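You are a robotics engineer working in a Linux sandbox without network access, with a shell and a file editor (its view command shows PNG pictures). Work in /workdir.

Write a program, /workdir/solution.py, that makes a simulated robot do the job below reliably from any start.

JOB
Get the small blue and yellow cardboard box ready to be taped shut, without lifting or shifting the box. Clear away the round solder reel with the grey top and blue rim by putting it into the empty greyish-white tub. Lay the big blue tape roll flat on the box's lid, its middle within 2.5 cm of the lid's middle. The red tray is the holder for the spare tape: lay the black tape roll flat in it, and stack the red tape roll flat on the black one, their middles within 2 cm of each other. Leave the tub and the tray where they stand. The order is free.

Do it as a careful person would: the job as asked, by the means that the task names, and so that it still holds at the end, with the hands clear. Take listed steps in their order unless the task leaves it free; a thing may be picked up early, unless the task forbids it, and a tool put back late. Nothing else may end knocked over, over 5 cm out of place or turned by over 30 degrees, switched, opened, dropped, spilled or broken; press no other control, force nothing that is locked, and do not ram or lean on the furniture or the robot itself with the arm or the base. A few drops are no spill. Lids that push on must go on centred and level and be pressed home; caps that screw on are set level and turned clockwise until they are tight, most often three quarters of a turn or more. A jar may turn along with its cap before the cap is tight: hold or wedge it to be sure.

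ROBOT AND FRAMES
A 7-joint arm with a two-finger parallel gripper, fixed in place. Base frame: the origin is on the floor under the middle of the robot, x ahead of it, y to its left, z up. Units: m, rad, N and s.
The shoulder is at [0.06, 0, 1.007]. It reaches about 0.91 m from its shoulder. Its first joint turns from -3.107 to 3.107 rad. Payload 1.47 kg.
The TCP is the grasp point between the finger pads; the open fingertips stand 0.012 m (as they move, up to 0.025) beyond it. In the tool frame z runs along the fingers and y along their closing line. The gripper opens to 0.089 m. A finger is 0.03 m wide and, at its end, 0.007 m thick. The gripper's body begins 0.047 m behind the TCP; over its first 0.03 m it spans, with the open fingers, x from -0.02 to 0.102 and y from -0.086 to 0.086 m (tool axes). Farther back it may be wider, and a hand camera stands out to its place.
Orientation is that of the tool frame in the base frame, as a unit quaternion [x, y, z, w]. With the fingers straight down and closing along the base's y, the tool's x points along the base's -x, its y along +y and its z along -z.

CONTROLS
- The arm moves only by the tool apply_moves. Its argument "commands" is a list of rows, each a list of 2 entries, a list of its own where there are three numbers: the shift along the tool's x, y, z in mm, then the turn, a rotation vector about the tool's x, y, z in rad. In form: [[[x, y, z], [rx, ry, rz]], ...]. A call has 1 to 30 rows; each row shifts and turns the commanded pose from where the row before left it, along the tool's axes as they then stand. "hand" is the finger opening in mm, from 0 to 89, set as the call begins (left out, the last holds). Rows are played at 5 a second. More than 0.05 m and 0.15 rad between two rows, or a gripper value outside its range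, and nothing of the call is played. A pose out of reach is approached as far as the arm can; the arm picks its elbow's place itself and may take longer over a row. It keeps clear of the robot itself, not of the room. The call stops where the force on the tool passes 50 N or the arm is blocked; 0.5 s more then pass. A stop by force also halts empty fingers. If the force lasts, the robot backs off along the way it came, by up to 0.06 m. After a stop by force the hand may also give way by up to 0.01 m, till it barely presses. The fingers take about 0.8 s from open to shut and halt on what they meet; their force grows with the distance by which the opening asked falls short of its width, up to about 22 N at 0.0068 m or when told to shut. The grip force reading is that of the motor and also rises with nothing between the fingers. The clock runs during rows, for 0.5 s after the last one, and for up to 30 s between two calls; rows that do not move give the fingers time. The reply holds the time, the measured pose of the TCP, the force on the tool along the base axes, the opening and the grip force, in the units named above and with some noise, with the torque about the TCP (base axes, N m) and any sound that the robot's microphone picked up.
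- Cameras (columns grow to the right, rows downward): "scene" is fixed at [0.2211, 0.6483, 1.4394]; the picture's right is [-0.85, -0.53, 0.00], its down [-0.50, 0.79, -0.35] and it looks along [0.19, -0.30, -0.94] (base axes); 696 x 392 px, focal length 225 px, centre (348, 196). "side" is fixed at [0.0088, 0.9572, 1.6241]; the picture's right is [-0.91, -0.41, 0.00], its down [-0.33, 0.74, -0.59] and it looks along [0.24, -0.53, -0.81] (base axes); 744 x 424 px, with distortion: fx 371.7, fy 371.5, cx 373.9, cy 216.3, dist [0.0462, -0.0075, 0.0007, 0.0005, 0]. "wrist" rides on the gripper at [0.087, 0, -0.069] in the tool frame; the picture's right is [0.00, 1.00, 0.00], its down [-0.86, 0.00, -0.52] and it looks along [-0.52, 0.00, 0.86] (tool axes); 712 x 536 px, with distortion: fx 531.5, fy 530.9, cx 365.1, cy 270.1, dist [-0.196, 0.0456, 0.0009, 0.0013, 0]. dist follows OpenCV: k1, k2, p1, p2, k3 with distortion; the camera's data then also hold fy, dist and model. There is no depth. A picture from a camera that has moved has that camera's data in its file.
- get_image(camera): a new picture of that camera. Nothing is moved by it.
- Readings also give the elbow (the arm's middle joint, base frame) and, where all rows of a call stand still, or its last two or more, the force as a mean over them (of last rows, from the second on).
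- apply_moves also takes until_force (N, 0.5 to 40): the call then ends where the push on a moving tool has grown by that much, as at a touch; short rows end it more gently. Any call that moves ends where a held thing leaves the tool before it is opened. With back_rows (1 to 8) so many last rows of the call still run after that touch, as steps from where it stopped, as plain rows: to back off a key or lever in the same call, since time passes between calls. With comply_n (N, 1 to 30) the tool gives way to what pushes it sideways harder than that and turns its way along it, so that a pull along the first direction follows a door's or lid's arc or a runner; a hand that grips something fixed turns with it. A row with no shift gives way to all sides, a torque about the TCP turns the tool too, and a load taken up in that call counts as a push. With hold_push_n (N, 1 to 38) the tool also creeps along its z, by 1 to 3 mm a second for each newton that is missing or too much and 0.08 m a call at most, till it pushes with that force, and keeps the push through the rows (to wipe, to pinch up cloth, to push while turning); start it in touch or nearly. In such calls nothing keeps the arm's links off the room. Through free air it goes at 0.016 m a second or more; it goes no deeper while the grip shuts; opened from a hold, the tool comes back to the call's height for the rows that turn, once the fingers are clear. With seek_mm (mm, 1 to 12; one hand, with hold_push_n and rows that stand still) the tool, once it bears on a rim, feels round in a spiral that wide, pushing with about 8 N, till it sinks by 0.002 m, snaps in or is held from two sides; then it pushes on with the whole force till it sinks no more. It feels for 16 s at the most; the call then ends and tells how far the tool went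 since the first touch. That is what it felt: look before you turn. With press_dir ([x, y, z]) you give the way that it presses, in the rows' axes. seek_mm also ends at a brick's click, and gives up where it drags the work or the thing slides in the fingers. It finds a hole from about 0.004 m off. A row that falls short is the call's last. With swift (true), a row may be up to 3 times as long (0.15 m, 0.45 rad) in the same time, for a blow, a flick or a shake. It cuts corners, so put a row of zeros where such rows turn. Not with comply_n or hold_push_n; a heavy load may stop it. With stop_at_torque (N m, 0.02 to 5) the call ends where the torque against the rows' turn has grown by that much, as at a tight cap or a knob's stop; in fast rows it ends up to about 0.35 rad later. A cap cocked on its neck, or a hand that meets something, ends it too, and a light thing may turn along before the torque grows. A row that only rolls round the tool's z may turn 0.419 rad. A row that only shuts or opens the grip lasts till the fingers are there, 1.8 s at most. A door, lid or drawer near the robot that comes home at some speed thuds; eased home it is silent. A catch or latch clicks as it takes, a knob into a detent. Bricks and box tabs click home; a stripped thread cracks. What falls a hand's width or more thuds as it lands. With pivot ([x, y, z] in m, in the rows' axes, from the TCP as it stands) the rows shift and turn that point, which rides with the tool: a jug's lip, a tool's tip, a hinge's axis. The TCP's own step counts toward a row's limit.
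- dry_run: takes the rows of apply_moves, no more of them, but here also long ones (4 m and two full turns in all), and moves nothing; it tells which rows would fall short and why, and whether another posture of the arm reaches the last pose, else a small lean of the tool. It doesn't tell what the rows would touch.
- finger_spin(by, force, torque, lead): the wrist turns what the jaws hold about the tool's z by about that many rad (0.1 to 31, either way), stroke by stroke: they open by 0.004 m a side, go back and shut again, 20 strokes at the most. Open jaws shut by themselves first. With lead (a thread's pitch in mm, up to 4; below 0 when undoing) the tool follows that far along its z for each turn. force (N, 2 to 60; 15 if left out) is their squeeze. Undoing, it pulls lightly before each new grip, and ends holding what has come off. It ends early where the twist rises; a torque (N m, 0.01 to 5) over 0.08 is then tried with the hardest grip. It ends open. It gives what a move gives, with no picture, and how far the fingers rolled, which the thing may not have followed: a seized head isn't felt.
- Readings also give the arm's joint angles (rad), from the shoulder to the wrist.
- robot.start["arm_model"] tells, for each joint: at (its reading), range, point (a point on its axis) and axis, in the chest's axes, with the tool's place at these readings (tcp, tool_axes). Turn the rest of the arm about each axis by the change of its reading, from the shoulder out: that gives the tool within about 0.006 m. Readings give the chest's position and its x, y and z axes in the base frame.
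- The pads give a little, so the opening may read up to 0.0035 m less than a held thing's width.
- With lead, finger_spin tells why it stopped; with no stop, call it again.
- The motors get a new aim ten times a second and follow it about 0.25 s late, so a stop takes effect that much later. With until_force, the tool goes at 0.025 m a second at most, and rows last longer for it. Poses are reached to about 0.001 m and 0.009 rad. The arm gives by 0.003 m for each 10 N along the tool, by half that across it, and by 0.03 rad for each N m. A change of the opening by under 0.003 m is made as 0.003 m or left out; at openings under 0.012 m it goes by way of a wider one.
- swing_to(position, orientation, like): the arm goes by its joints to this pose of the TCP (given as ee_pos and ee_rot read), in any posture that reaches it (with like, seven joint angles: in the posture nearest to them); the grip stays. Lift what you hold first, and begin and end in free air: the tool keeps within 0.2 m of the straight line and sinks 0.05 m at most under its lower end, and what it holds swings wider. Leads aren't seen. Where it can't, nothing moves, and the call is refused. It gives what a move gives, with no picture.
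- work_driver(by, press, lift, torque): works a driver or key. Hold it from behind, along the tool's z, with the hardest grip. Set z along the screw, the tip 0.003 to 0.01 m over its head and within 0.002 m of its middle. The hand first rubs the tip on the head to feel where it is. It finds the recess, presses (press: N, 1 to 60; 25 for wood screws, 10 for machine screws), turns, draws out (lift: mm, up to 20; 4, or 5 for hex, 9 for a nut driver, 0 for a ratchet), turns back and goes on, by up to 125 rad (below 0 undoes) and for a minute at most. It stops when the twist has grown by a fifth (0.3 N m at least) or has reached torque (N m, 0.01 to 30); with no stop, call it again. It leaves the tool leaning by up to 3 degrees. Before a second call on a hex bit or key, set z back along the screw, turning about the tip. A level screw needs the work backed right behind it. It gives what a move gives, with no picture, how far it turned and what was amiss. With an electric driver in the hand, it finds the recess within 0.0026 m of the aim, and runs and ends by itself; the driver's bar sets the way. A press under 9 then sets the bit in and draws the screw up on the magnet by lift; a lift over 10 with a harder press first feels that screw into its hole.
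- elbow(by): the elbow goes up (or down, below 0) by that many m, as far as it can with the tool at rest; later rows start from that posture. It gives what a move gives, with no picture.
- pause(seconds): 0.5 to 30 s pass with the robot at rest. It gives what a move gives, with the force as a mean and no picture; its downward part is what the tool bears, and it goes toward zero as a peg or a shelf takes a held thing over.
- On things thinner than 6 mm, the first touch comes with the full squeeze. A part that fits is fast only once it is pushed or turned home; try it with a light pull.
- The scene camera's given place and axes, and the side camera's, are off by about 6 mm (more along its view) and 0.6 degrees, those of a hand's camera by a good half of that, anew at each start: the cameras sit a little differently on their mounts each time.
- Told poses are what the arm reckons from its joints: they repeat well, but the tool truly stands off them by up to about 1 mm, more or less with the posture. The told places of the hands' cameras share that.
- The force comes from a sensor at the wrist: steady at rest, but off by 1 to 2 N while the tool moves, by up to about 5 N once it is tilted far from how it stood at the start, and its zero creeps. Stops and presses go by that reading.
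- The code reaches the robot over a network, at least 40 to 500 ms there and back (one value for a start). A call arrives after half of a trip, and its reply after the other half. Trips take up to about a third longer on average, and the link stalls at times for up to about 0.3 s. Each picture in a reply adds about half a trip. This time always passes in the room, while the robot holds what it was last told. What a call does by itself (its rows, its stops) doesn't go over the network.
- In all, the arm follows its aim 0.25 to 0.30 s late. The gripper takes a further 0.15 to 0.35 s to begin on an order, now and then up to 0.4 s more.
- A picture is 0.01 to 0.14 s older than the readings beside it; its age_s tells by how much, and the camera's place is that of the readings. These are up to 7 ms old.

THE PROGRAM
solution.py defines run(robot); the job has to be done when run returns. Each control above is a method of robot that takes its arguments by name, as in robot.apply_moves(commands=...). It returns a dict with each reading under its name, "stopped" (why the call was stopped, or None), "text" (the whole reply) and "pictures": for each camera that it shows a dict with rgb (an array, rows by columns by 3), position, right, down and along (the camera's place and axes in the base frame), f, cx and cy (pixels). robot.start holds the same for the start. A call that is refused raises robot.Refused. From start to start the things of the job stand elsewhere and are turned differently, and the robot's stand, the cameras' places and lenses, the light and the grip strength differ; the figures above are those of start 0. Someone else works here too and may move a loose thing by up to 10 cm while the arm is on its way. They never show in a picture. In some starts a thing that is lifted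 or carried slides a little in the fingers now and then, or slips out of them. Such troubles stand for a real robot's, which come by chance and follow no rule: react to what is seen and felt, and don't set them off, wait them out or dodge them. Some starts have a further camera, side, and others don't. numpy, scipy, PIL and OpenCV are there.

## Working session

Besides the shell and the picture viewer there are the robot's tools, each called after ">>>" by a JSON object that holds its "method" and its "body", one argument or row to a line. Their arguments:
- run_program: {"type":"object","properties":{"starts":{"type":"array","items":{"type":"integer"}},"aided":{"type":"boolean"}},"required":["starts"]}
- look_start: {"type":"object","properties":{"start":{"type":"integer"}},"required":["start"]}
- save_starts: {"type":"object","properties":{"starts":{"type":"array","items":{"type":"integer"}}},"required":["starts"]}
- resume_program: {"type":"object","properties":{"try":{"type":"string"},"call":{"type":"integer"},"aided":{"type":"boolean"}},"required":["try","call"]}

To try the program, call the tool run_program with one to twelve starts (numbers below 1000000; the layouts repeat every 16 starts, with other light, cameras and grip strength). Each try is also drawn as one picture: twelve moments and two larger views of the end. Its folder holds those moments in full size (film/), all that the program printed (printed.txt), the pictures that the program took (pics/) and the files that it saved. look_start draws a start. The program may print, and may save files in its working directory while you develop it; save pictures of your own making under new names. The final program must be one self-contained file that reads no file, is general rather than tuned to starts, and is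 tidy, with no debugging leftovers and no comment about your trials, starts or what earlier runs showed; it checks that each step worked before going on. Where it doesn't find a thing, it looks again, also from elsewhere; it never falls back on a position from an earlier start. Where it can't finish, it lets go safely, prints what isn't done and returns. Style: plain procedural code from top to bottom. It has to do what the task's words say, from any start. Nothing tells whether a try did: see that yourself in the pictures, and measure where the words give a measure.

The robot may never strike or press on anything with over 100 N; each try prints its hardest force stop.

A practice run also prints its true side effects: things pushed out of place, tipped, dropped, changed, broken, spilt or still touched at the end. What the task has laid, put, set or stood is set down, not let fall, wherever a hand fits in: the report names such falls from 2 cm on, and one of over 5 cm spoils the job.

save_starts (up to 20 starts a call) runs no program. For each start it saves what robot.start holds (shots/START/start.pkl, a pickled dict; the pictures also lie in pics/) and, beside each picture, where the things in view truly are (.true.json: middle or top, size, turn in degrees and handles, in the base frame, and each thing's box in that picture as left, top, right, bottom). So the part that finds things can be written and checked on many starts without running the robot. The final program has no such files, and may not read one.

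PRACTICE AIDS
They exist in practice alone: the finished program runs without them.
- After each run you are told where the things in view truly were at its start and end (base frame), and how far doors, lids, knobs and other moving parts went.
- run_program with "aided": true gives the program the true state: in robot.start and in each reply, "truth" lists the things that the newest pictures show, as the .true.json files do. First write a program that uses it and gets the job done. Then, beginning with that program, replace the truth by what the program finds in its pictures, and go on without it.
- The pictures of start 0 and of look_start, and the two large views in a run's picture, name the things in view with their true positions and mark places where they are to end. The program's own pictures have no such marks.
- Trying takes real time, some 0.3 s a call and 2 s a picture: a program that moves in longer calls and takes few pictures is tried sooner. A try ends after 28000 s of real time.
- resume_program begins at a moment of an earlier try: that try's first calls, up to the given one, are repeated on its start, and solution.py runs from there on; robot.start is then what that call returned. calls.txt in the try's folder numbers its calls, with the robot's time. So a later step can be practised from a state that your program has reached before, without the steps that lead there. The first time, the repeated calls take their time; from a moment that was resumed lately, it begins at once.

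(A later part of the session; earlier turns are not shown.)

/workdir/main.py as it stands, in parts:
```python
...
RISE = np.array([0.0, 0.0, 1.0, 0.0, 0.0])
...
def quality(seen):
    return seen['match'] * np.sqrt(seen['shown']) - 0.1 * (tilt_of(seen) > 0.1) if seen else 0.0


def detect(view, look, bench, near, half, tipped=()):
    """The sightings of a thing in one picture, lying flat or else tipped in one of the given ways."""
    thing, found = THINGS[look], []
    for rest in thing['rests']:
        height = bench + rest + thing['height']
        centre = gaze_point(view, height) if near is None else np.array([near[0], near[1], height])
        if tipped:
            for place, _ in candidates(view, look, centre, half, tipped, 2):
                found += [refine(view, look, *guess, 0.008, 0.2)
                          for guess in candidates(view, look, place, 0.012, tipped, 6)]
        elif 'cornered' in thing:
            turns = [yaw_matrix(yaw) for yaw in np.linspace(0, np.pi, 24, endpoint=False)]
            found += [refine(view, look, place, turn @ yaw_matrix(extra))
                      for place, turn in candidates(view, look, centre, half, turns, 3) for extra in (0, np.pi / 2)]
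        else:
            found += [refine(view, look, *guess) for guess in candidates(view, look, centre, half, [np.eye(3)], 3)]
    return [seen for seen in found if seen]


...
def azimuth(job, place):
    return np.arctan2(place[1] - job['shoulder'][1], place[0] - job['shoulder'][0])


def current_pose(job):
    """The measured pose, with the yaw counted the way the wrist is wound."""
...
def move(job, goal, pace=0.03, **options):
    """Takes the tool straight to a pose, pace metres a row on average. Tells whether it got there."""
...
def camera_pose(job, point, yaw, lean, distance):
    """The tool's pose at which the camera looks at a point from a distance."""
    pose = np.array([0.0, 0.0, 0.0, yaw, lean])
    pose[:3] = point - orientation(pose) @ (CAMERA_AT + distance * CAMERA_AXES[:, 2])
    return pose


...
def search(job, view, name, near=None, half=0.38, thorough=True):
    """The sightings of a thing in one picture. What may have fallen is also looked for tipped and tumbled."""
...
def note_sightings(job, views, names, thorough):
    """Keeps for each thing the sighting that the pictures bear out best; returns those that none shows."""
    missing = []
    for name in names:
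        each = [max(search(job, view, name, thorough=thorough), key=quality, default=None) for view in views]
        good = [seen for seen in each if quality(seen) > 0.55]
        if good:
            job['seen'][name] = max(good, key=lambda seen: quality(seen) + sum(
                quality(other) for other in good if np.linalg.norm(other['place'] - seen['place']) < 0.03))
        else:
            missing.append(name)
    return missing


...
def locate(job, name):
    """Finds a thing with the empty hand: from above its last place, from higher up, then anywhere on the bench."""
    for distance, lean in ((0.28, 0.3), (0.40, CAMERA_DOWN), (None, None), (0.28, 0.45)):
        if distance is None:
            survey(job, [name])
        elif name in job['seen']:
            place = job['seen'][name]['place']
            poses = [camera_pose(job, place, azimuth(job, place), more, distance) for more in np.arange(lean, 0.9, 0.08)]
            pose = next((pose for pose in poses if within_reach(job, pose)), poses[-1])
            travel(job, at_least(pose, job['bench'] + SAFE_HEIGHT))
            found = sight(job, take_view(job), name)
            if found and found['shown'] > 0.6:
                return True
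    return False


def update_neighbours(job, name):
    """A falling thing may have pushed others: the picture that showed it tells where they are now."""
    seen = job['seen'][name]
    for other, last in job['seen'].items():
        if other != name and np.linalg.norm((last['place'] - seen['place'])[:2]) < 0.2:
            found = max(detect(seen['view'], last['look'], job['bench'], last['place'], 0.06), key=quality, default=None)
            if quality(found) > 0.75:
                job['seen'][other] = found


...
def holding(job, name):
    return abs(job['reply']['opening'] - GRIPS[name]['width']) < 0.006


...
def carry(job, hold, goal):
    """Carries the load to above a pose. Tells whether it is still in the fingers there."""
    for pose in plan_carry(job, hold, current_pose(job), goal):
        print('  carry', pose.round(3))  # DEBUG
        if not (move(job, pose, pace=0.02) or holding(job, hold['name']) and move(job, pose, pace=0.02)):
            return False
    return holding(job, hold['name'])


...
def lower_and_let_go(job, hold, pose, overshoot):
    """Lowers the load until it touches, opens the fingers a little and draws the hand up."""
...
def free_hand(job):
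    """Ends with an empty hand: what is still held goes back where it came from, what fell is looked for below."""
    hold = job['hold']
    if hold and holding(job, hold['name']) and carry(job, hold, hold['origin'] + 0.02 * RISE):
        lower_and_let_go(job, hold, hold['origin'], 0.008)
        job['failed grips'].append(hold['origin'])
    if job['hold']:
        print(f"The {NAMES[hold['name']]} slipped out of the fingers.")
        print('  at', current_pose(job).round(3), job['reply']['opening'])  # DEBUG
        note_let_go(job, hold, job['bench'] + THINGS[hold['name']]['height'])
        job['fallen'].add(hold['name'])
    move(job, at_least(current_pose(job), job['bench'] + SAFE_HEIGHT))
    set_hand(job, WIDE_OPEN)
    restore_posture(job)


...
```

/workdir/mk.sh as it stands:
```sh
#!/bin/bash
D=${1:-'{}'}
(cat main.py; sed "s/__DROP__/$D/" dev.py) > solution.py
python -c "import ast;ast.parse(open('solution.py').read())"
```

>>> {"method": "run_program", "body": {
  "starts": [59,61,62,55,56,48],
  "aided": true
}}

```text
start 59: the program ran to its end; ended at 313 s after 159 calls; force stops 0; side effects: none; picture: runs/020_start59/film.png
truly, at the start (base frame, m): solder reel middle [0.283, 0.495, 0.762], turned 135.0 degrees; white parts tub middle [0.052, 0.779, 0.75], turned 117.0 degrees; blue tape roll middle [0.067, 0.586, 0.735], turned -1.0 degrees; flux paste box middle [0.283, 0.495, 0.735], turned 135.0 degrees; insulating tape middle [0.605, 0.441, 0.729], turned 58.0 degrees; red parts tray top [0.238, 0.365, 0.724], turned 129.0 degrees; insulating tape middle [0.43, 0.383, 0.729], turned 15.0 degrees; red parts tray middle [0.238, 0.365, 0.729], turned 129.0 degrees; lid middle [0.445, 0.523, 0.863], turned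 -45.0 degrees; lid middle [0.495, 0.474, 0.863], turned -45.0 degrees; alcohol bottle middle [0.445, 0.523, 0.794], turned -45.0 degrees; distilled water bottle middle [0.495, 0.474, 0.794], turned -45.0 degrees; glass dish middle [0.387, 0.578, 0.737], turned 135.0 degrees; board scrubbing brush middle [0.245, 0.677, 0.728], turned 135.0 degrees
truly, at the end (base frame, m): solder reel middle [0.053, 0.778, 0.736], turned 161.0 degrees; white parts tub middle [0.052, 0.779, 0.75], turned 117.0 degrees; blue tape roll middle [0.283, 0.496, 0.765], turned -95.0 degrees; flux paste box middle [0.284, 0.495, 0.735], turned 135.0 degrees; insulating tape middle [0.237, 0.366, 0.733], turned 35.0 degrees; red parts tray top [0.237, 0.365, 0.724], turned 129.0 degrees; insulating tape middle [0.236, 0.366, 0.752], turned 20.0 degrees; lid middle [0.445, 0.523, 0.863], turned -45.0 degrees; lid middle [0.495, 0.474, 0.863], turned -45.0 degrees; alcohol bottle middle [0.445, 0.523, 0.794], turned -45.0 degrees; glass dish middle [0.387, 0.578, 0.737], turned 135.0 degrees; red parts tray middle [0.237, 0.365, 0.729], turned 129.0 degrees; distilled water bottle middle [0.495, 0.474, 0.794], turned -45.0 degrees; board scrubbing brush middle [0.245, 0.677, 0.728], turned 135.0 degrees; scorched short fuse middle [0.281, 0.715, 0.725], turned 143.0 degrees; smoky plastic pot middle [0.491, 0.68, 0.745], turned 135.0 degrees
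truly, parts that move: wire clip jaw turns from 0 (shut) to 26 (open) degrees: -0 at the start, -0 to -0 on the way, -0 at the end
The red tape slipped out of the fingers.
The blue roll slipped out of the fingers.

start 61: the program ran to its end; ended at 227 s after 145 calls; force stops 0; side effects: none; picture: runs/020_start61/film.png
truly, at the start (base frame, m): solder reel middle [0.354, 0.566, 0.762], turned 135.0 degrees; white parts tub middle [0.041, 0.766, 0.75], turned -114.0 degrees; blue tape roll middle [0.228, 0.518, 0.735], turned -75.0 degrees; flux paste box middle [0.354, 0.566, 0.735], turned 135.0 degrees; insulating tape middle [0.636, 0.481, 0.729], turned 178.0 degrees; red parts tray top [0.4, 0.383, 0.724], turned 2.0 degrees; insulating tape middle [0.543, 0.334, 0.729], turned 21.0 degrees; red parts tray middle [0.4, 0.383, 0.729], turned 2.0 degrees; lid middle [0.566, 0.544, 0.863], turned -45.0 degrees; lid middle [0.516, 0.594, 0.863], turned -45.0 degrees; distilled water bottle middle [0.566, 0.544, 0.794], turned -45.0 degrees; alcohol bottle middle [0.516, 0.594, 0.794], turned -45.0 degrees; disc thermostat middle [0.728, 0.368, 0.729], turned 135.0 degrees; new short pink fuse middle [0.746, 0.385, 0.727], turned 135.0 degrees; grey AA cell middle [0.767, 0.317, 0.731], turned 135.0 degrees; glass dish middle [0.458, 0.648, 0.737], turned 135.0 degrees
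truly, at the end (base frame, m): solder reel middle [0.042, 0.766, 0.736], turned 166.0 degrees; white parts tub middle [0.041, 0.767, 0.75], turned -114.0 degrees; blue tape roll middle [0.353, 0.565, 0.765], turned -75.0 degrees; flux paste box middle [0.354, 0.567, 0.735], turned 135.0 degrees; insulating tape middle [0.4, 0.383, 0.733], turned 146.0 degrees; red parts tray top [0.4, 0.383, 0.724], turned 2.0 degrees; insulating tape middle [0.4, 0.383, 0.752], turned 125.0 degrees; lid middle [0.516, 0.594, 0.863], turned -45.0 degrees; lid middle [0.566, 0.544, 0.863], turned -45.0 degrees; alcohol bottle middle [0.516, 0.594, 0.794], turned -45.0 degrees; glass dish middle [0.458, 0.648, 0.737], turned 135.0 degrees; distilled water bottle middle [0.566, 0.544, 0.794], turned -45.0 degrees; board scrubbing brush middle [0.316, 0.747, 0.728], turned 135.0 degrees; red parts tray middle [0.4, 0.383, 0.729], turned 2.0 degrees; smoky plastic pot middle [0.562, 0.75, 0.745], turned 135.0 degrees; transistor packet middle [0.608, 0.665, 0.728], turned 135.0 degrees
truly, parts that move: wire clip jaw turns from 0 (shut) to 26 (open) degrees: -0 at the start, -0 to -0 on the way, -0 at the end
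The red tape slipped out of the fingers.
The blue roll slipped out of the fingers.

start 62: the program ran to its end; ended at 291 s after 177 calls; force stops 0; side effects: none; picture: runs/020_start62/film.png
truly, at the start (base frame, m): solder reel middle [0.354, 0.495, 0.762], turned 135.0 degrees; white parts tub middle [0.044, 0.723, 0.75], turned -171.0 degrees; blue tape roll middle [0.205, 0.467, 0.735], turned -42.0 degrees; flux paste box middle [0.354, 0.495, 0.735], turned 135.0 degrees; insulating tape middle [0.618, 0.375, 0.729], turned 52.0 degrees; red parts tray top [0.395, 0.351, 0.724], turned -132.0 degrees; insulating tape middle [0.552, 0.229, 0.729], turned 34.0 degrees; lid middle [0.566, 0.474, 0.863], turned -45.0 degrees; lid middle [0.516, 0.523, 0.863], turned -45.0 degrees; red parts tray middle [0.395, 0.351, 0.729], turned -132.0 degrees; distilled water bottle middle [0.566, 0.474, 0.794], turned -45.0 degrees; alcohol bottle middle [0.516, 0.523, 0.794], turned -45.0 degrees; disc thermostat middle [0.728, 0.297, 0.729], turned 135.0 degrees; glass dish middle [0.458, 0.578, 0.737], turned 135.0 degrees; new short pink fuse middle [0.746, 0.315, 0.727], turned 135.0 degrees; grey AA cell middle [0.767, 0.247, 0.731], turned 135.0 degrees
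truly, at the end (base frame, m): solder reel middle [0.041, 0.722, 0.736], turned 102.0 degrees; white parts tub middle [0.041, 0.723, 0.75], turned -171.0 degrees; blue tape roll middle [0.355, 0.492, 0.765], turned -3.0 degrees; flux paste box middle [0.355, 0.495, 0.735], turned 136.0 degrees; insulating tape middle [0.396, 0.35, 0.733], turned 25.0 degrees; red parts tray top [0.395, 0.352, 0.724], turned -132.0 degrees; insulating tape middle [0.396, 0.35, 0.752], turned 144.0 degrees; lid middle [0.516, 0.523, 0.863], turned -45.0 degrees; lid middle [0.566, 0.474, 0.863], turned -45.0 degrees; alcohol bottle middle [0.516, 0.523, 0.794], turned -45.0 degrees; glass dish middle [0.458, 0.578, 0.737], turned 135.0 degrees; distilled water bottle middle [0.566, 0.474, 0.794], turned -45.0 degrees; red parts tray middle [0.395, 0.352, 0.729], turned -132.0 degrees; board scrubbing brush middle [0.316, 0.677, 0.728], turned 135.0 degrees; smoky plastic pot middle [0.562, 0.68, 0.745], turned 135.0 degrees; transistor packet middle [0.608, 0.594, 0.728], turned 135.0 degrees
truly, parts that move: temperature dial turns from -120 (shut) to 120 (open) degrees: -120 at the start, -120 to -120 on the way, -120 at the end
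The red tape slipped out of the fingers.
The solder reel slipped out of the fingers.
The solder reel slipped out of the fingers.
The blue roll slipped out of the fingers.

start 55: the program ran to its end; ended at 241 s after 146 calls; force stops 0; side effects: flux box was pushed out of place; picture: runs/020_start55/film.png
truly, at the start (base frame, m): solder reel middle [0.318, 0.46, 0.762], turned 135.0 degrees; white parts tub middle [0.078, 0.611, 0.75], turned 127.0 degrees; blue tape roll middle [0.153, 0.508, 0.735], turned 158.0 degrees; flux paste box middle [0.318, 0.46, 0.735], turned 135.0 degrees; insulating tape middle [0.561, 0.345, 0.729], turned 80.0 degrees; red parts tray top [0.362, 0.256, 0.724], turned 64.0 degrees; insulating tape middle [0.458, 0.153, 0.729], turned 5.0 degrees; board scrubbing brush middle [0.281, 0.641, 0.728], turned 135.0 degrees
truly, at the end (base frame, m): solder reel middle [0.077, 0.611, 0.736], turned 164.0 degrees; white parts tub middle [0.078, 0.611, 0.75], turned 127.0 degrees; blue tape roll middle [0.382, 0.425, 0.765], turned 10.0 degrees; flux paste box middle [0.382, 0.426, 0.735], turned 138.0 degrees; insulating tape middle [0.362, 0.255, 0.733], turned 56.0 degrees; red parts tray top [0.362, 0.256, 0.724], turned 64.0 degrees; insulating tape middle [0.362, 0.255, 0.752], turned 75.0 degrees; lid middle [0.481, 0.488, 0.863], turned -45.0 degrees; lid middle [0.53, 0.438, 0.863], turned -45.0 degrees; alcohol bottle middle [0.481, 0.488, 0.794], turned -45.0 degrees; distilled water bottle middle [0.53, 0.438, 0.794], turned -45.0 degrees; glass dish middle [0.422, 0.542, 0.737], turned 135.0 degrees; red parts tray middle [0.362, 0.256, 0.729], turned 64.0 degrees; board scrubbing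 brush middle [0.281, 0.641, 0.728], turned 135.0 degrees; transistor packet middle [0.573, 0.559, 0.728], turned 135.0 degrees; smoky plastic pot middle [0.527, 0.644, 0.745], turned 135.0 degrees
The red tape slipped out of the fingers.
The blue roll slipped out of the fingers.

start 56: the program ran to its end; ended at 262 s after 164 calls; force stops 0; side effects: flux box was pushed out of place; picture: runs/020_start56/film.png
truly, at the start (base frame, m): solder reel middle [0.354, 0.424, 0.762], turned 135.0 degrees; white parts tub middle [0.141, 0.636, 0.75], turned -135.0 degrees; blue tape roll middle [0.197, 0.513, 0.735], turned 129.0 degrees; flux paste box middle [0.354, 0.424, 0.735], turned 135.0 degrees; insulating tape middle [0.477, 0.375, 0.729], turned 20.0 degrees; red parts tray top [0.371, 0.243, 0.724], turned -112.0 degrees; insulating tape middle [0.489, 0.134, 0.729], turned 56.0 degrees; red parts tray middle [0.371, 0.243, 0.729], turned -112.0 degrees; lid middle [0.566, 0.403, 0.863], turned -45.0 degrees; lid middle [0.516, 0.453, 0.863], turned -45.0 degrees
truly, at the end (base frame, m): solder reel middle [0.147, 0.632, 0.736], turned 160.0 degrees; white parts tub middle [0.142, 0.636, 0.75], turned -135.0 degrees; blue tape roll middle [0.397, 0.405, 0.765], turned 55.0 degrees; flux paste box middle [0.401, 0.406, 0.735], turned 149.0 degrees; insulating tape middle [0.372, 0.241, 0.733], turned 15.0 degrees; red parts tray top [0.371, 0.243, 0.724], turned -112.0 degrees; insulating tape middle [0.372, 0.241, 0.752], turned 143.0 degrees; lid middle [0.516, 0.453, 0.863], turned -45.0 degrees; lid middle [0.566, 0.403, 0.863], turned -45.0 degrees; alcohol bottle middle [0.516, 0.453, 0.794], turned -45.0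 degrees; distilled water bottle middle [0.566, 0.403, 0.794], turned -45.0 degrees; glass dish middle [0.458, 0.507, 0.737], turned 135.0 degrees; red parts tray middle [0.371, 0.243, 0.729], turned -112.0 degrees; board scrubbing brush middle [0.316, 0.606, 0.728], turned 135.0 degrees; transistor packet middle [0.608, 0.523, 0.728], turned 135.0 degrees; scorched short fuse middle [0.351, 0.644, 0.725], turned 143.0 degrees
truly, parts that move: wire clip jaw turns from 0 (shut) to 26 (open) degrees: -0 at the start, -0 to -0 on the way, -0 at the end
The black tape slipped out of the fingers.
The red tape slipped out of the fingers.

start 48: the program ran to its end; ended at 246 s after 159 calls; force stops 0; side effects: red tape tipped; picture: runs/020_start48/film.png
truly, at the start (base frame, m): solder reel middle [0.424, 0.495, 0.762], turned 135.0 degrees; white parts tub middle [0.169, 0.8, 0.75], turned 77.0 degrees; blue tape roll middle [0.207, 0.52, 0.735], turned 48.0 degrees; flux paste box middle [0.424, 0.495, 0.735], turned 135.0 degrees; insulating tape middle [0.609, 0.118, 0.729], turned 82.0 degrees; red parts tray top [0.494, 0.316, 0.724], turned 102.0 degrees; insulating tape middle [0.701, 0.176, 0.729], turned 105.0 degrees
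truly, at the end (base frame, m): solder reel middle [0.168, 0.801, 0.736], turned 162.0 degrees; white parts tub middle [0.168, 0.8, 0.75], turned 77.0 degrees; blue tape roll middle [0.453, 0.494, 0.765], turned 102.0 degrees; flux paste box middle [0.454, 0.493, 0.735], turned 138.0 degrees; insulating tape middle [0.494, 0.317, 0.733], turned 106.0 degrees; red parts tray top [0.494, 0.316, 0.724], turned 102.0 degrees; insulating tape middle [0.493, 0.317, 0.752], turned -59.0 degrees; lid middle [0.587, 0.523, 0.863], turned -45.0 degrees; lid middle [0.636, 0.474, 0.863], turned -45.0 degrees; alcohol bottle middle [0.587, 0.523, 0.794], turned -45.0 degrees; glass dish middle [0.528, 0.578, 0.737], turned 135.0 degrees; distilled water bottle middle [0.636, 0.474, 0.794], turned -45.0 degrees; board scrubbing brush middle [0.387, 0.677, 0.728], turned 135.0 degrees; red parts tray middle [0.494, 0.316, 0.729], turned 102.0 degrees; scorched short fuse middle [0.422, 0.715, 0.725], turned 143.0 degrees; smoky plastic pot middle [0.633, 0.68, 0.745], turned 135.0 degrees
truly, parts that move: wire clip jaw turns from 0 (shut) to 26 (open) degrees: -0 at the start, -0 to -0 on the way, -0 at the end
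The red tape slipped out of the fingers.
```

```bash
cd /workdir && for s in 55 56 48; do echo == $s; sed -n '/plan blue/,$p' runs/020_start$s/dbg.txt | grep -v posture | head -22 | sed 's/\[0., 0., 1.\]/up/; s/  */ /g; s/[()]//g' | cut -c1-150; done; echo; sed -n '/plan reel/,$p' runs/020_start62/dbg.txt | grep -v posture | head -26 | sed 's/\[0., 0., 1.\]/up/; s/  */ /g; s/[()]//g' | cut -c1-150
```

```text
== 55
[96 154.0] plan blue: [ 1.39 0. -1. ] clear 0.044
[101 161.6] sight blue: 'blue', [0.1532, 0.5073, 0.7497], up, 0.99, 0.89
[104 166.3] sight blue: 'blue', [0.1534, 0.5074, 0.75 ], up, 0.94, 0.65
[106 169.0] carry [0.188 0.501 0.796 1.391 0. ]
[107 170.3] carry [0.336 0.42 0.801 1.06 0.001]
[111 176.7] The blue roll slipped out of the fingers.
[111 176.7] at [0.338 0.422 0.808 1.056 0.012] 0.0004
[112 177.9] !! stopped in row 3: the held thing left the tool; the commande [-0.3, 0.0, -0.1] 0.0 []
[116 182.4] sight blue: 'blue', [0.2969, 0.4412, 0.7673], [-0.37, 0.18, 0.91], 0.99, 1.0
[116 182.4] plan blue: [ 2.65 0. -1. ] clear 0.011
[121 198.0] sight blue: 'blue', [0.2968, 0.4402, 0.767 ], [-0.37, 0.18, 0.91], 0.98, 0.97
[124 203.5] sight blue: 'blue', [0.2976, 0.4405, 0.7667], [-0.37, 0.18, 0.91], 0.98, 0.73
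[126 206.5] carry [ 0.319 0.469 0.815 2.651 -0.005]
[127 207.8] carry [0.344 0.371 0.815 0.4 0.416]
[129 213.9] hold blue: [ 0.0029 -0.0331 0.0041] [ 0.42 0.01 -0.91] 0.95, 0.64 0.0269
[129 213.9] sight box: 'box', [0.3816, 0.4253, 0.7487], up, 0.94, 0.62
[132 220.4] lowered [-0.1 -0.8 2.4] [0.2, 0.3, -1.2] 0.0269 stopped in row 7: the force on the tool changed by as much as was asked
[138 228.8] sight blue: 'blue', [0.3819, 0.4253, 0.78 ], up, 0.94, 1.0
[140 231.0] sight red: 'red', [0.3617, 0.2548, 0.7611], up, 0.9, 1.0
[142 235.2] sight reel: 'reel', [0.077 , 0.61 , 0.7471], up, 0.9, 1.0
[144 238.8] sight blue: 'blue', [0.3817, 0.4253, 0.7799], up, 0.93, 1.0
[146 240.9] Done: black tape into the tray
== 56
[125 204.6] plan blue: [ 1.31 0. -1. ] clear 0.059
[130 212.4] sight blue: 'blue', [0.1963, 0.5123, 0.7501], up, 0.99, 0.9
[133 217.2] sight blue: 'blue', [0.1966, 0.5128, 0.7502], up, 0.95, 0.66
[135 220.5] carry [ 0.231 0.503 0.798 1.305 -0.002]
[136 221.8] carry [ 0.367 0.383 0.805 0.966 -0.004]
[141 228.3] hold blue: [ 0.0007 -0.0352 0.0033] [-0. 0. -1.] None 0.0236
[141 228.3] sight box: 'box', [0.3749, 0.4093, 0.7489], up, 0.89, 0.55
[141 228.3] carry [ 0.367 0.382 0.804 0.965 -0.004]
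[142 230.0] carry [ 0.398 0.372 0.805 1.177 -0.004]
[144 231.3] hold blue: [ 0.0007 -0.0352 0.0033] [-0. 0. -1.] None 0.0236
[144 231.3] sight box: 'box', [0.3988, 0.4043, 0.7489], up, 0.85, 0.57
[144 231.3] carry [ 0.398 0.372 0.805 1.179 -0.007]
[145 233.1] carry [ 0.387 0.369 0.805 1.179 -0.007]
[146 234.0] carry [ 0.376 0.367 0.805 0.088 -0.004]
[148 237.3] hold blue: [ 0.0007 -0.0352 0.0033] [-0. 0. -1.] None 0.0232
[148 237.3] sight box: 'box', [0.3988, 0.4058, 0.7486], up, 0.97, 0.57
[150 240.5] lowered [ 0.2 -0.5 19.8] [-0.4, 0.1, -0.4] 0.0228 stopped in row 3: the force on the tool changed by as much as was asked
[156 249.6] sight blue: 'blue', [0.397 , 0.404 , 0.7817], up, 0.94, 1.0
[158 251.8] sight red: 'red', [0.3712, 0.2405, 0.7618], up, 0.9, 1.0
[160 256.0] sight reel: 'reel', [0.1471, 0.6311, 0.7476], up, 0.83, 1.0
[162 259.5] sight blue: 'blue', [0.3969, 0.4037, 0.7802], up, 0.93, 1.0
[164 261.7] Done: black tape into the tray
== 48
[95 144.8] plan blue: [ 1.3 0. -1. ] clear 0.071
[100 158.4] sight blue: 'blue', [0.206 , 0.5193, 0.7494], up, 0.98, 0.89
[103 162.8] sight blue: 'blue', [0.2068, 0.5201, 0.7496], up, 0.88, 0.66
[105 165.3] carry [ 0.24 0.509 0.796 1.299 -0.002]
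[106 166.5] carry [0.436 0.454 0.802 0.939 0. ]
[111 172.6] hold blue: [ 0.001 -0.0352 0.0013] [ 0. 0. -1.] None 0.0203
[111 172.6] sight box: None
[111 172.6] carry [0.435 0.454 0.804 0.938 0.002]
[112 174.1] carry [0.436 0.454 0.842 0.939 0. ]
[114 175.2] hold blue: [ 0.001 -0.0352 0.0013] [ 0. 0. -1.] None 0.0203
[114 175.2] sight box: 'box', [0.4842, 0.5292, 0.7482], up, 0.71, 0.45
[114 175.2] carry [ 0.435 0.453 0.84 0.94 -0. ]
[115 176.7] carry [0.436 0.454 0.882 0.939 0. ]
[117 178.0] hold blue: [ 0.001 -0.0352 0.0013] [ 0. 0. -1.] None 0.0203
[117 178.0] sight box: 'box', [0.474 , 0.5184, 0.7479], up, 0.9, 0.52
[117 178.0] carry [ 0.437 0.454 0.883 0.941 -0.002]
[118 179.5] carry [ 0.436 0.497 0.882 -0.412 0. ]
[120 183.3] hold blue: [ 0.001 -0.0352 0.0013] [ 0. 0. -1.] None 0.0203
[120 183.3] sight box: 'box', [0.4519, 0.4955, 0.7488], up, 0.82, 0.72
[120 183.3] carry [ 0.436 0.496 0.882 -0.407 -0.001]
[121 184.8] carry [0.24 0.51 0.796 1.296 0. ]
[123 191.4] lowered [ 0.6 0.9 32.8] [0.2, -0.3, -1.3] 0.02 stopped in row 6: the force on the tool changed by as much as was asked

[75 132.2] plan reel: [1.03 0.1 0. ] clear 0.025
[80 138.1] sight reel: 'reel', [0.3528, 0.4933, 0.7742], up, 0.94, 1.0
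[83 141.9] sight reel: 'reel', [0.3525, 0.4937, 0.7742], up, 0.87, 1.0
[85 145.1] carry [0.352 0.491 0.803 1.033 0.101]
[86 146.1] carry [0.046 0.696 0.845 1.59 0.102]
[87 148.2] !! stopped in row 8: the held thing left the tool; the commande [-0.2, 0.3, 0.2] 0.0425 []
[87 148.2] The solder reel slipped out of the fingers.
[87 148.2] at [0.239 0.567 0.819 1.237 0.1 ] 0.0425
[91 152.9] sight reel: 'reel', [0.2933, 0.5414, 0.7447], up, 0.98, 1.0
[91 152.9] plan reel: [2.39 0.1 0. ] clear 0.017
[96 161.5] sight reel: 'reel', [0.2935, 0.5422, 0.7442], up, 0.93, 1.0
[99 165.4] sight reel: 'reel', [0.2932, 0.5419, 0.7442], up, 0.9, 1.0
[101 168.6] carry [0.294 0.541 0.802 2.387 0.104]
[102 169.9] !! stopped in row 3: the held thing left the tool; the commande [-0.3, 0.1, -0.2] 0.0372 []
[102 169.9] The solder reel slipped out of the fingers.
[102 169.9] at [0.294 0.54 0.802 2.387 0.104] 0.0372
[106 177.0] sight reel: 'reel', [0.2966, 0.5446, 0.7438], up, 0.96, 1.0
[106 177.0] plan reel: [2.38 0.1 0. ] clear 0.021
[111 185.7] sight reel: 'reel', [0.2968, 0.5456, 0.7442], up, 0.94, 1.0
[114 189.6] sight reel: 'reel', [0.2967, 0.5455, 0.7442], up, 0.91, 1.0
[116 192.8] carry [0.299 0.544 0.804 2.38 0.1 ]
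[117 194.1] carry [0.046 0.697 0.845 1.59 0.101]
[119 197.8] hold reel: [0.0014 0. 0.0154] [ 0.1 -0. -0.99] 0.89, 0.81 0.0557
[119 197.8] sight tub: 'tub', [0.0438, 0.7211, 0.7803], up, 0.96, 0.68
[122 203.7] lowered [ 0.3 -0. 0.5] [-0.1, 0.2, -0.9] 0.0557 None
[128 211.1] sight reel: 'reel', [0.0412, 0.7203, 0.7478], up, 0.88, 1.0
```

```bash
cd /workdir && cp tmp/main_v4.py main.py && python - <<'E'
s=open('main.py').read()
s=s.replace('''        if not (move(job, pose, pace=0.02) or holding(job, hold['name']) and move(job, pose, pace=0.02)):
            return False
''','''        if not move(job, pose, pace=0.02) and (job['reply']['stopped'] or not move(job, pose, pace=0.02)):
            return False
''')
s=s.replace('''    hold = job['hold']
    if hold and holding(job, hold['name']) and carry(job, hold, hold['origin'] + 0.02 * RISE):
        lower_and_let_go(job, hold, hold['origin'], 0.008)
        job['failed grips'].append(hold['origin'])
''','''    hold = job['hold']
    if hold:
        move(job, current_pose(job) + 0.03 * RISE)
        if holding(job, hold['name']) and carry(job, hold, hold['origin'] + 0.04 * RISE):
            lower_and_let_go(job, hold, hold['origin'], 0.008)
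            job['failed grips'].append(hold['origin'])
''')
open('main.py','w').write(s)
E
sed -n '/^def lower_and_let_go/,/^# ---.*the job/p' main.py
```

```text
def lower_and_let_go(job, hold, pose, overshoot):
    """Lowers the load until it touches, opens the fingers a little and draws the hand up."""
    name = hold['name']
    if move(job, pose + 0.006 * RISE, pace=0.004, until_force=4):
        move(job, pose - overshoot * RISE, pace=0.001, until_force=3)
    print('  lowered', ((current_pose(job) - pose)[:3] * 1000).round(1), job['reply']['contact_force'], job['reply']['opening'], job['reply']['stopped'])  # DEBUG
    if not holding(job, name):
        return
    here = current_pose(job)
    if here[2] > pose[2] + 0.008 and overshoot == 0:
        return
    set_hand(job, GRIPS[name]['width'] + (0.016 if GRIPS[name]['aside'] else 0.009))
    note_let_go(job, hold, np.inf)
    job['fallen'].discard(name)
    move(job, here + 0.04 * RISE, pace=0.008)


def bring(job, hold, target):
    """Carries a held thing to its target, looks at both from just above, and sets it down."""
    height = 0.04
    for attempt in range(4):
        cost, yaw, lean = plan_release(job, hold, target, current_pose(job)[3])
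        expected, level = job['seen'][target], level_lean(hold)
        back = (0.015 + 0.055 * lean) * np.array([np.cos(yaw), np.sin(yaw), 0, 0, 0])
        if cost == np.inf or not carry(job, hold, release_pose(job, hold, target, yaw, lean) - back + height * RISE):
            return
        view = take_view(job)
        see_hold(job, view, hold)
        found = sight(job, view, target)
        still_there = found and as_expected(found, expected, 0.015)
        if not still_there and not (found and found['match'] > 0.8):
            job['seen'][target] = expected
            height += 0.04
        elif still_there and (abs(level_lean(hold) - level) < 0.06 or attempt):
            pose = release_pose(job, hold, target, yaw, lean)
            move(job, at_least(pose, current_pose(job)[2]), pace=0.01)
            if holding(job, hold['name']) and is_ready(job, target):
                lower_and_let_go(job, hold, pose, 0.0 if target == 'tub' else 0.008)
            return


def free_hand(job):
    """Ends with an empty hand: what is still held goes back where it came from, what fell is looked for below."""
    hold = job['hold']
    if hold:
        move(job, current_pose(job) + 0.03 * RISE)
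        if holding(job, hold['name']) and carry(job, hold, hold['origin'] + 0.04 * RISE):
            lower_and_let_go(job, hold, hold['origin'], 0.008)
            job['failed grips'].append(hold['origin'])
    if job['hold']:
        print(f"The {NAMES[hold['name']]} slipped out of the fingers.")
        print('  at', current_pose(job).round(3), job['reply']['opening'])  # DEBUG
        note_let_go(job, hold, job['bench'] + THINGS[hold['name']]['height'])
        job['fallen'].add(hold['name'])
    move(job, at_least(current_pose(job), job['bench'] + SAFE_HEIGHT))
    set_hand(job, WIDE_OPEN)
    restore_posture(job)


# ------------------------------------------------------------------ the job
```

```bash
cd /workdir && python - <<'E'
s=open('main.py').read()
s=s.replace('''        if holding(job, hold['name']) and carry(job, hold, hold['origin'] + 0.04 * RISE):
            lower_and_let_go(job, hold, hold['origin'], 0.008)
            job['failed grips'].append(hold['origin'])
''','''        if holding(job, hold['name']):
            carry(job, hold, hold['origin'] + 0.04 * RISE)
        if holding(job, hold['name']):
            here = current_pose(job)
            lower_and_let_go(job, hold, here + (hold['origin'] - here)[2] * RISE, 0.008)
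            job['failed grips'].append(hold['origin'])
''')
s=s.replace('''            poses = [camera_pose(job, place, azimuth(job, place), more, distance) for more in np.arange(lean, 0.9, 0.08)]
''','''            heading = azimuth(job, place)
            poses = [camera_pose(job, place, heading, more, distance) for more in np.arange(lean, 0.9, 0.08)]
''')
s=s.replace('''            found = max(detect(seen['view'], last['look'], job['bench'], last['place'], 0.06), key=quality, default=None)
            if quality(found) > 0.75:
                job['seen'][other] = found
''','''            found = best_of(detect(seen['view'], last['look'], job['bench'], last['place'], 0.06))
            if quality(found) > 0.75:
                job['seen'][other] = found
''')
s=s.replace('''        each = [max(search(job, view, name, thorough=thorough), key=quality, default=None) for view in views]
''','''        each = [best_of(search(job, view, name, thorough=thorough)) for view in views]
''')
s=s.replace('''def detect(view, look, bench, near, half, tipped=()):''','''def best_of(sightings):
    return max(sightings, key=quality, default=None)


def detect(view, look, bench, near, half, tipped=()):''')
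open('main.py','w').write(s)
E
grep -v '# DEBUG' main.py > tmp/final.py; awk 'length>120{print FILENAME": "FNR": "length}' tmp/final.py; python -m pyflakes tmp/final.py 2>&1 | head; for f in $(grep -o '^def [a-z_]*' tmp/final.py | cut -c5-); do n=$(grep -c "\b$f\b" tmp/final.py); [ $n -lt 2 ] && echo unused $f; done; for c in $(grep -o '^[A-Z_]* =' tmp/final.py | tr -d ' ='); do n=$(grep -c "\b$c\b" tmp/final.py); [ $n -lt 2 ] && echo unused $c; done; wc -l tmp/final.py; ./mk.sh
```

```text
python3.13: No module named pyflakes
unused run
1005 tmp/final.py
```

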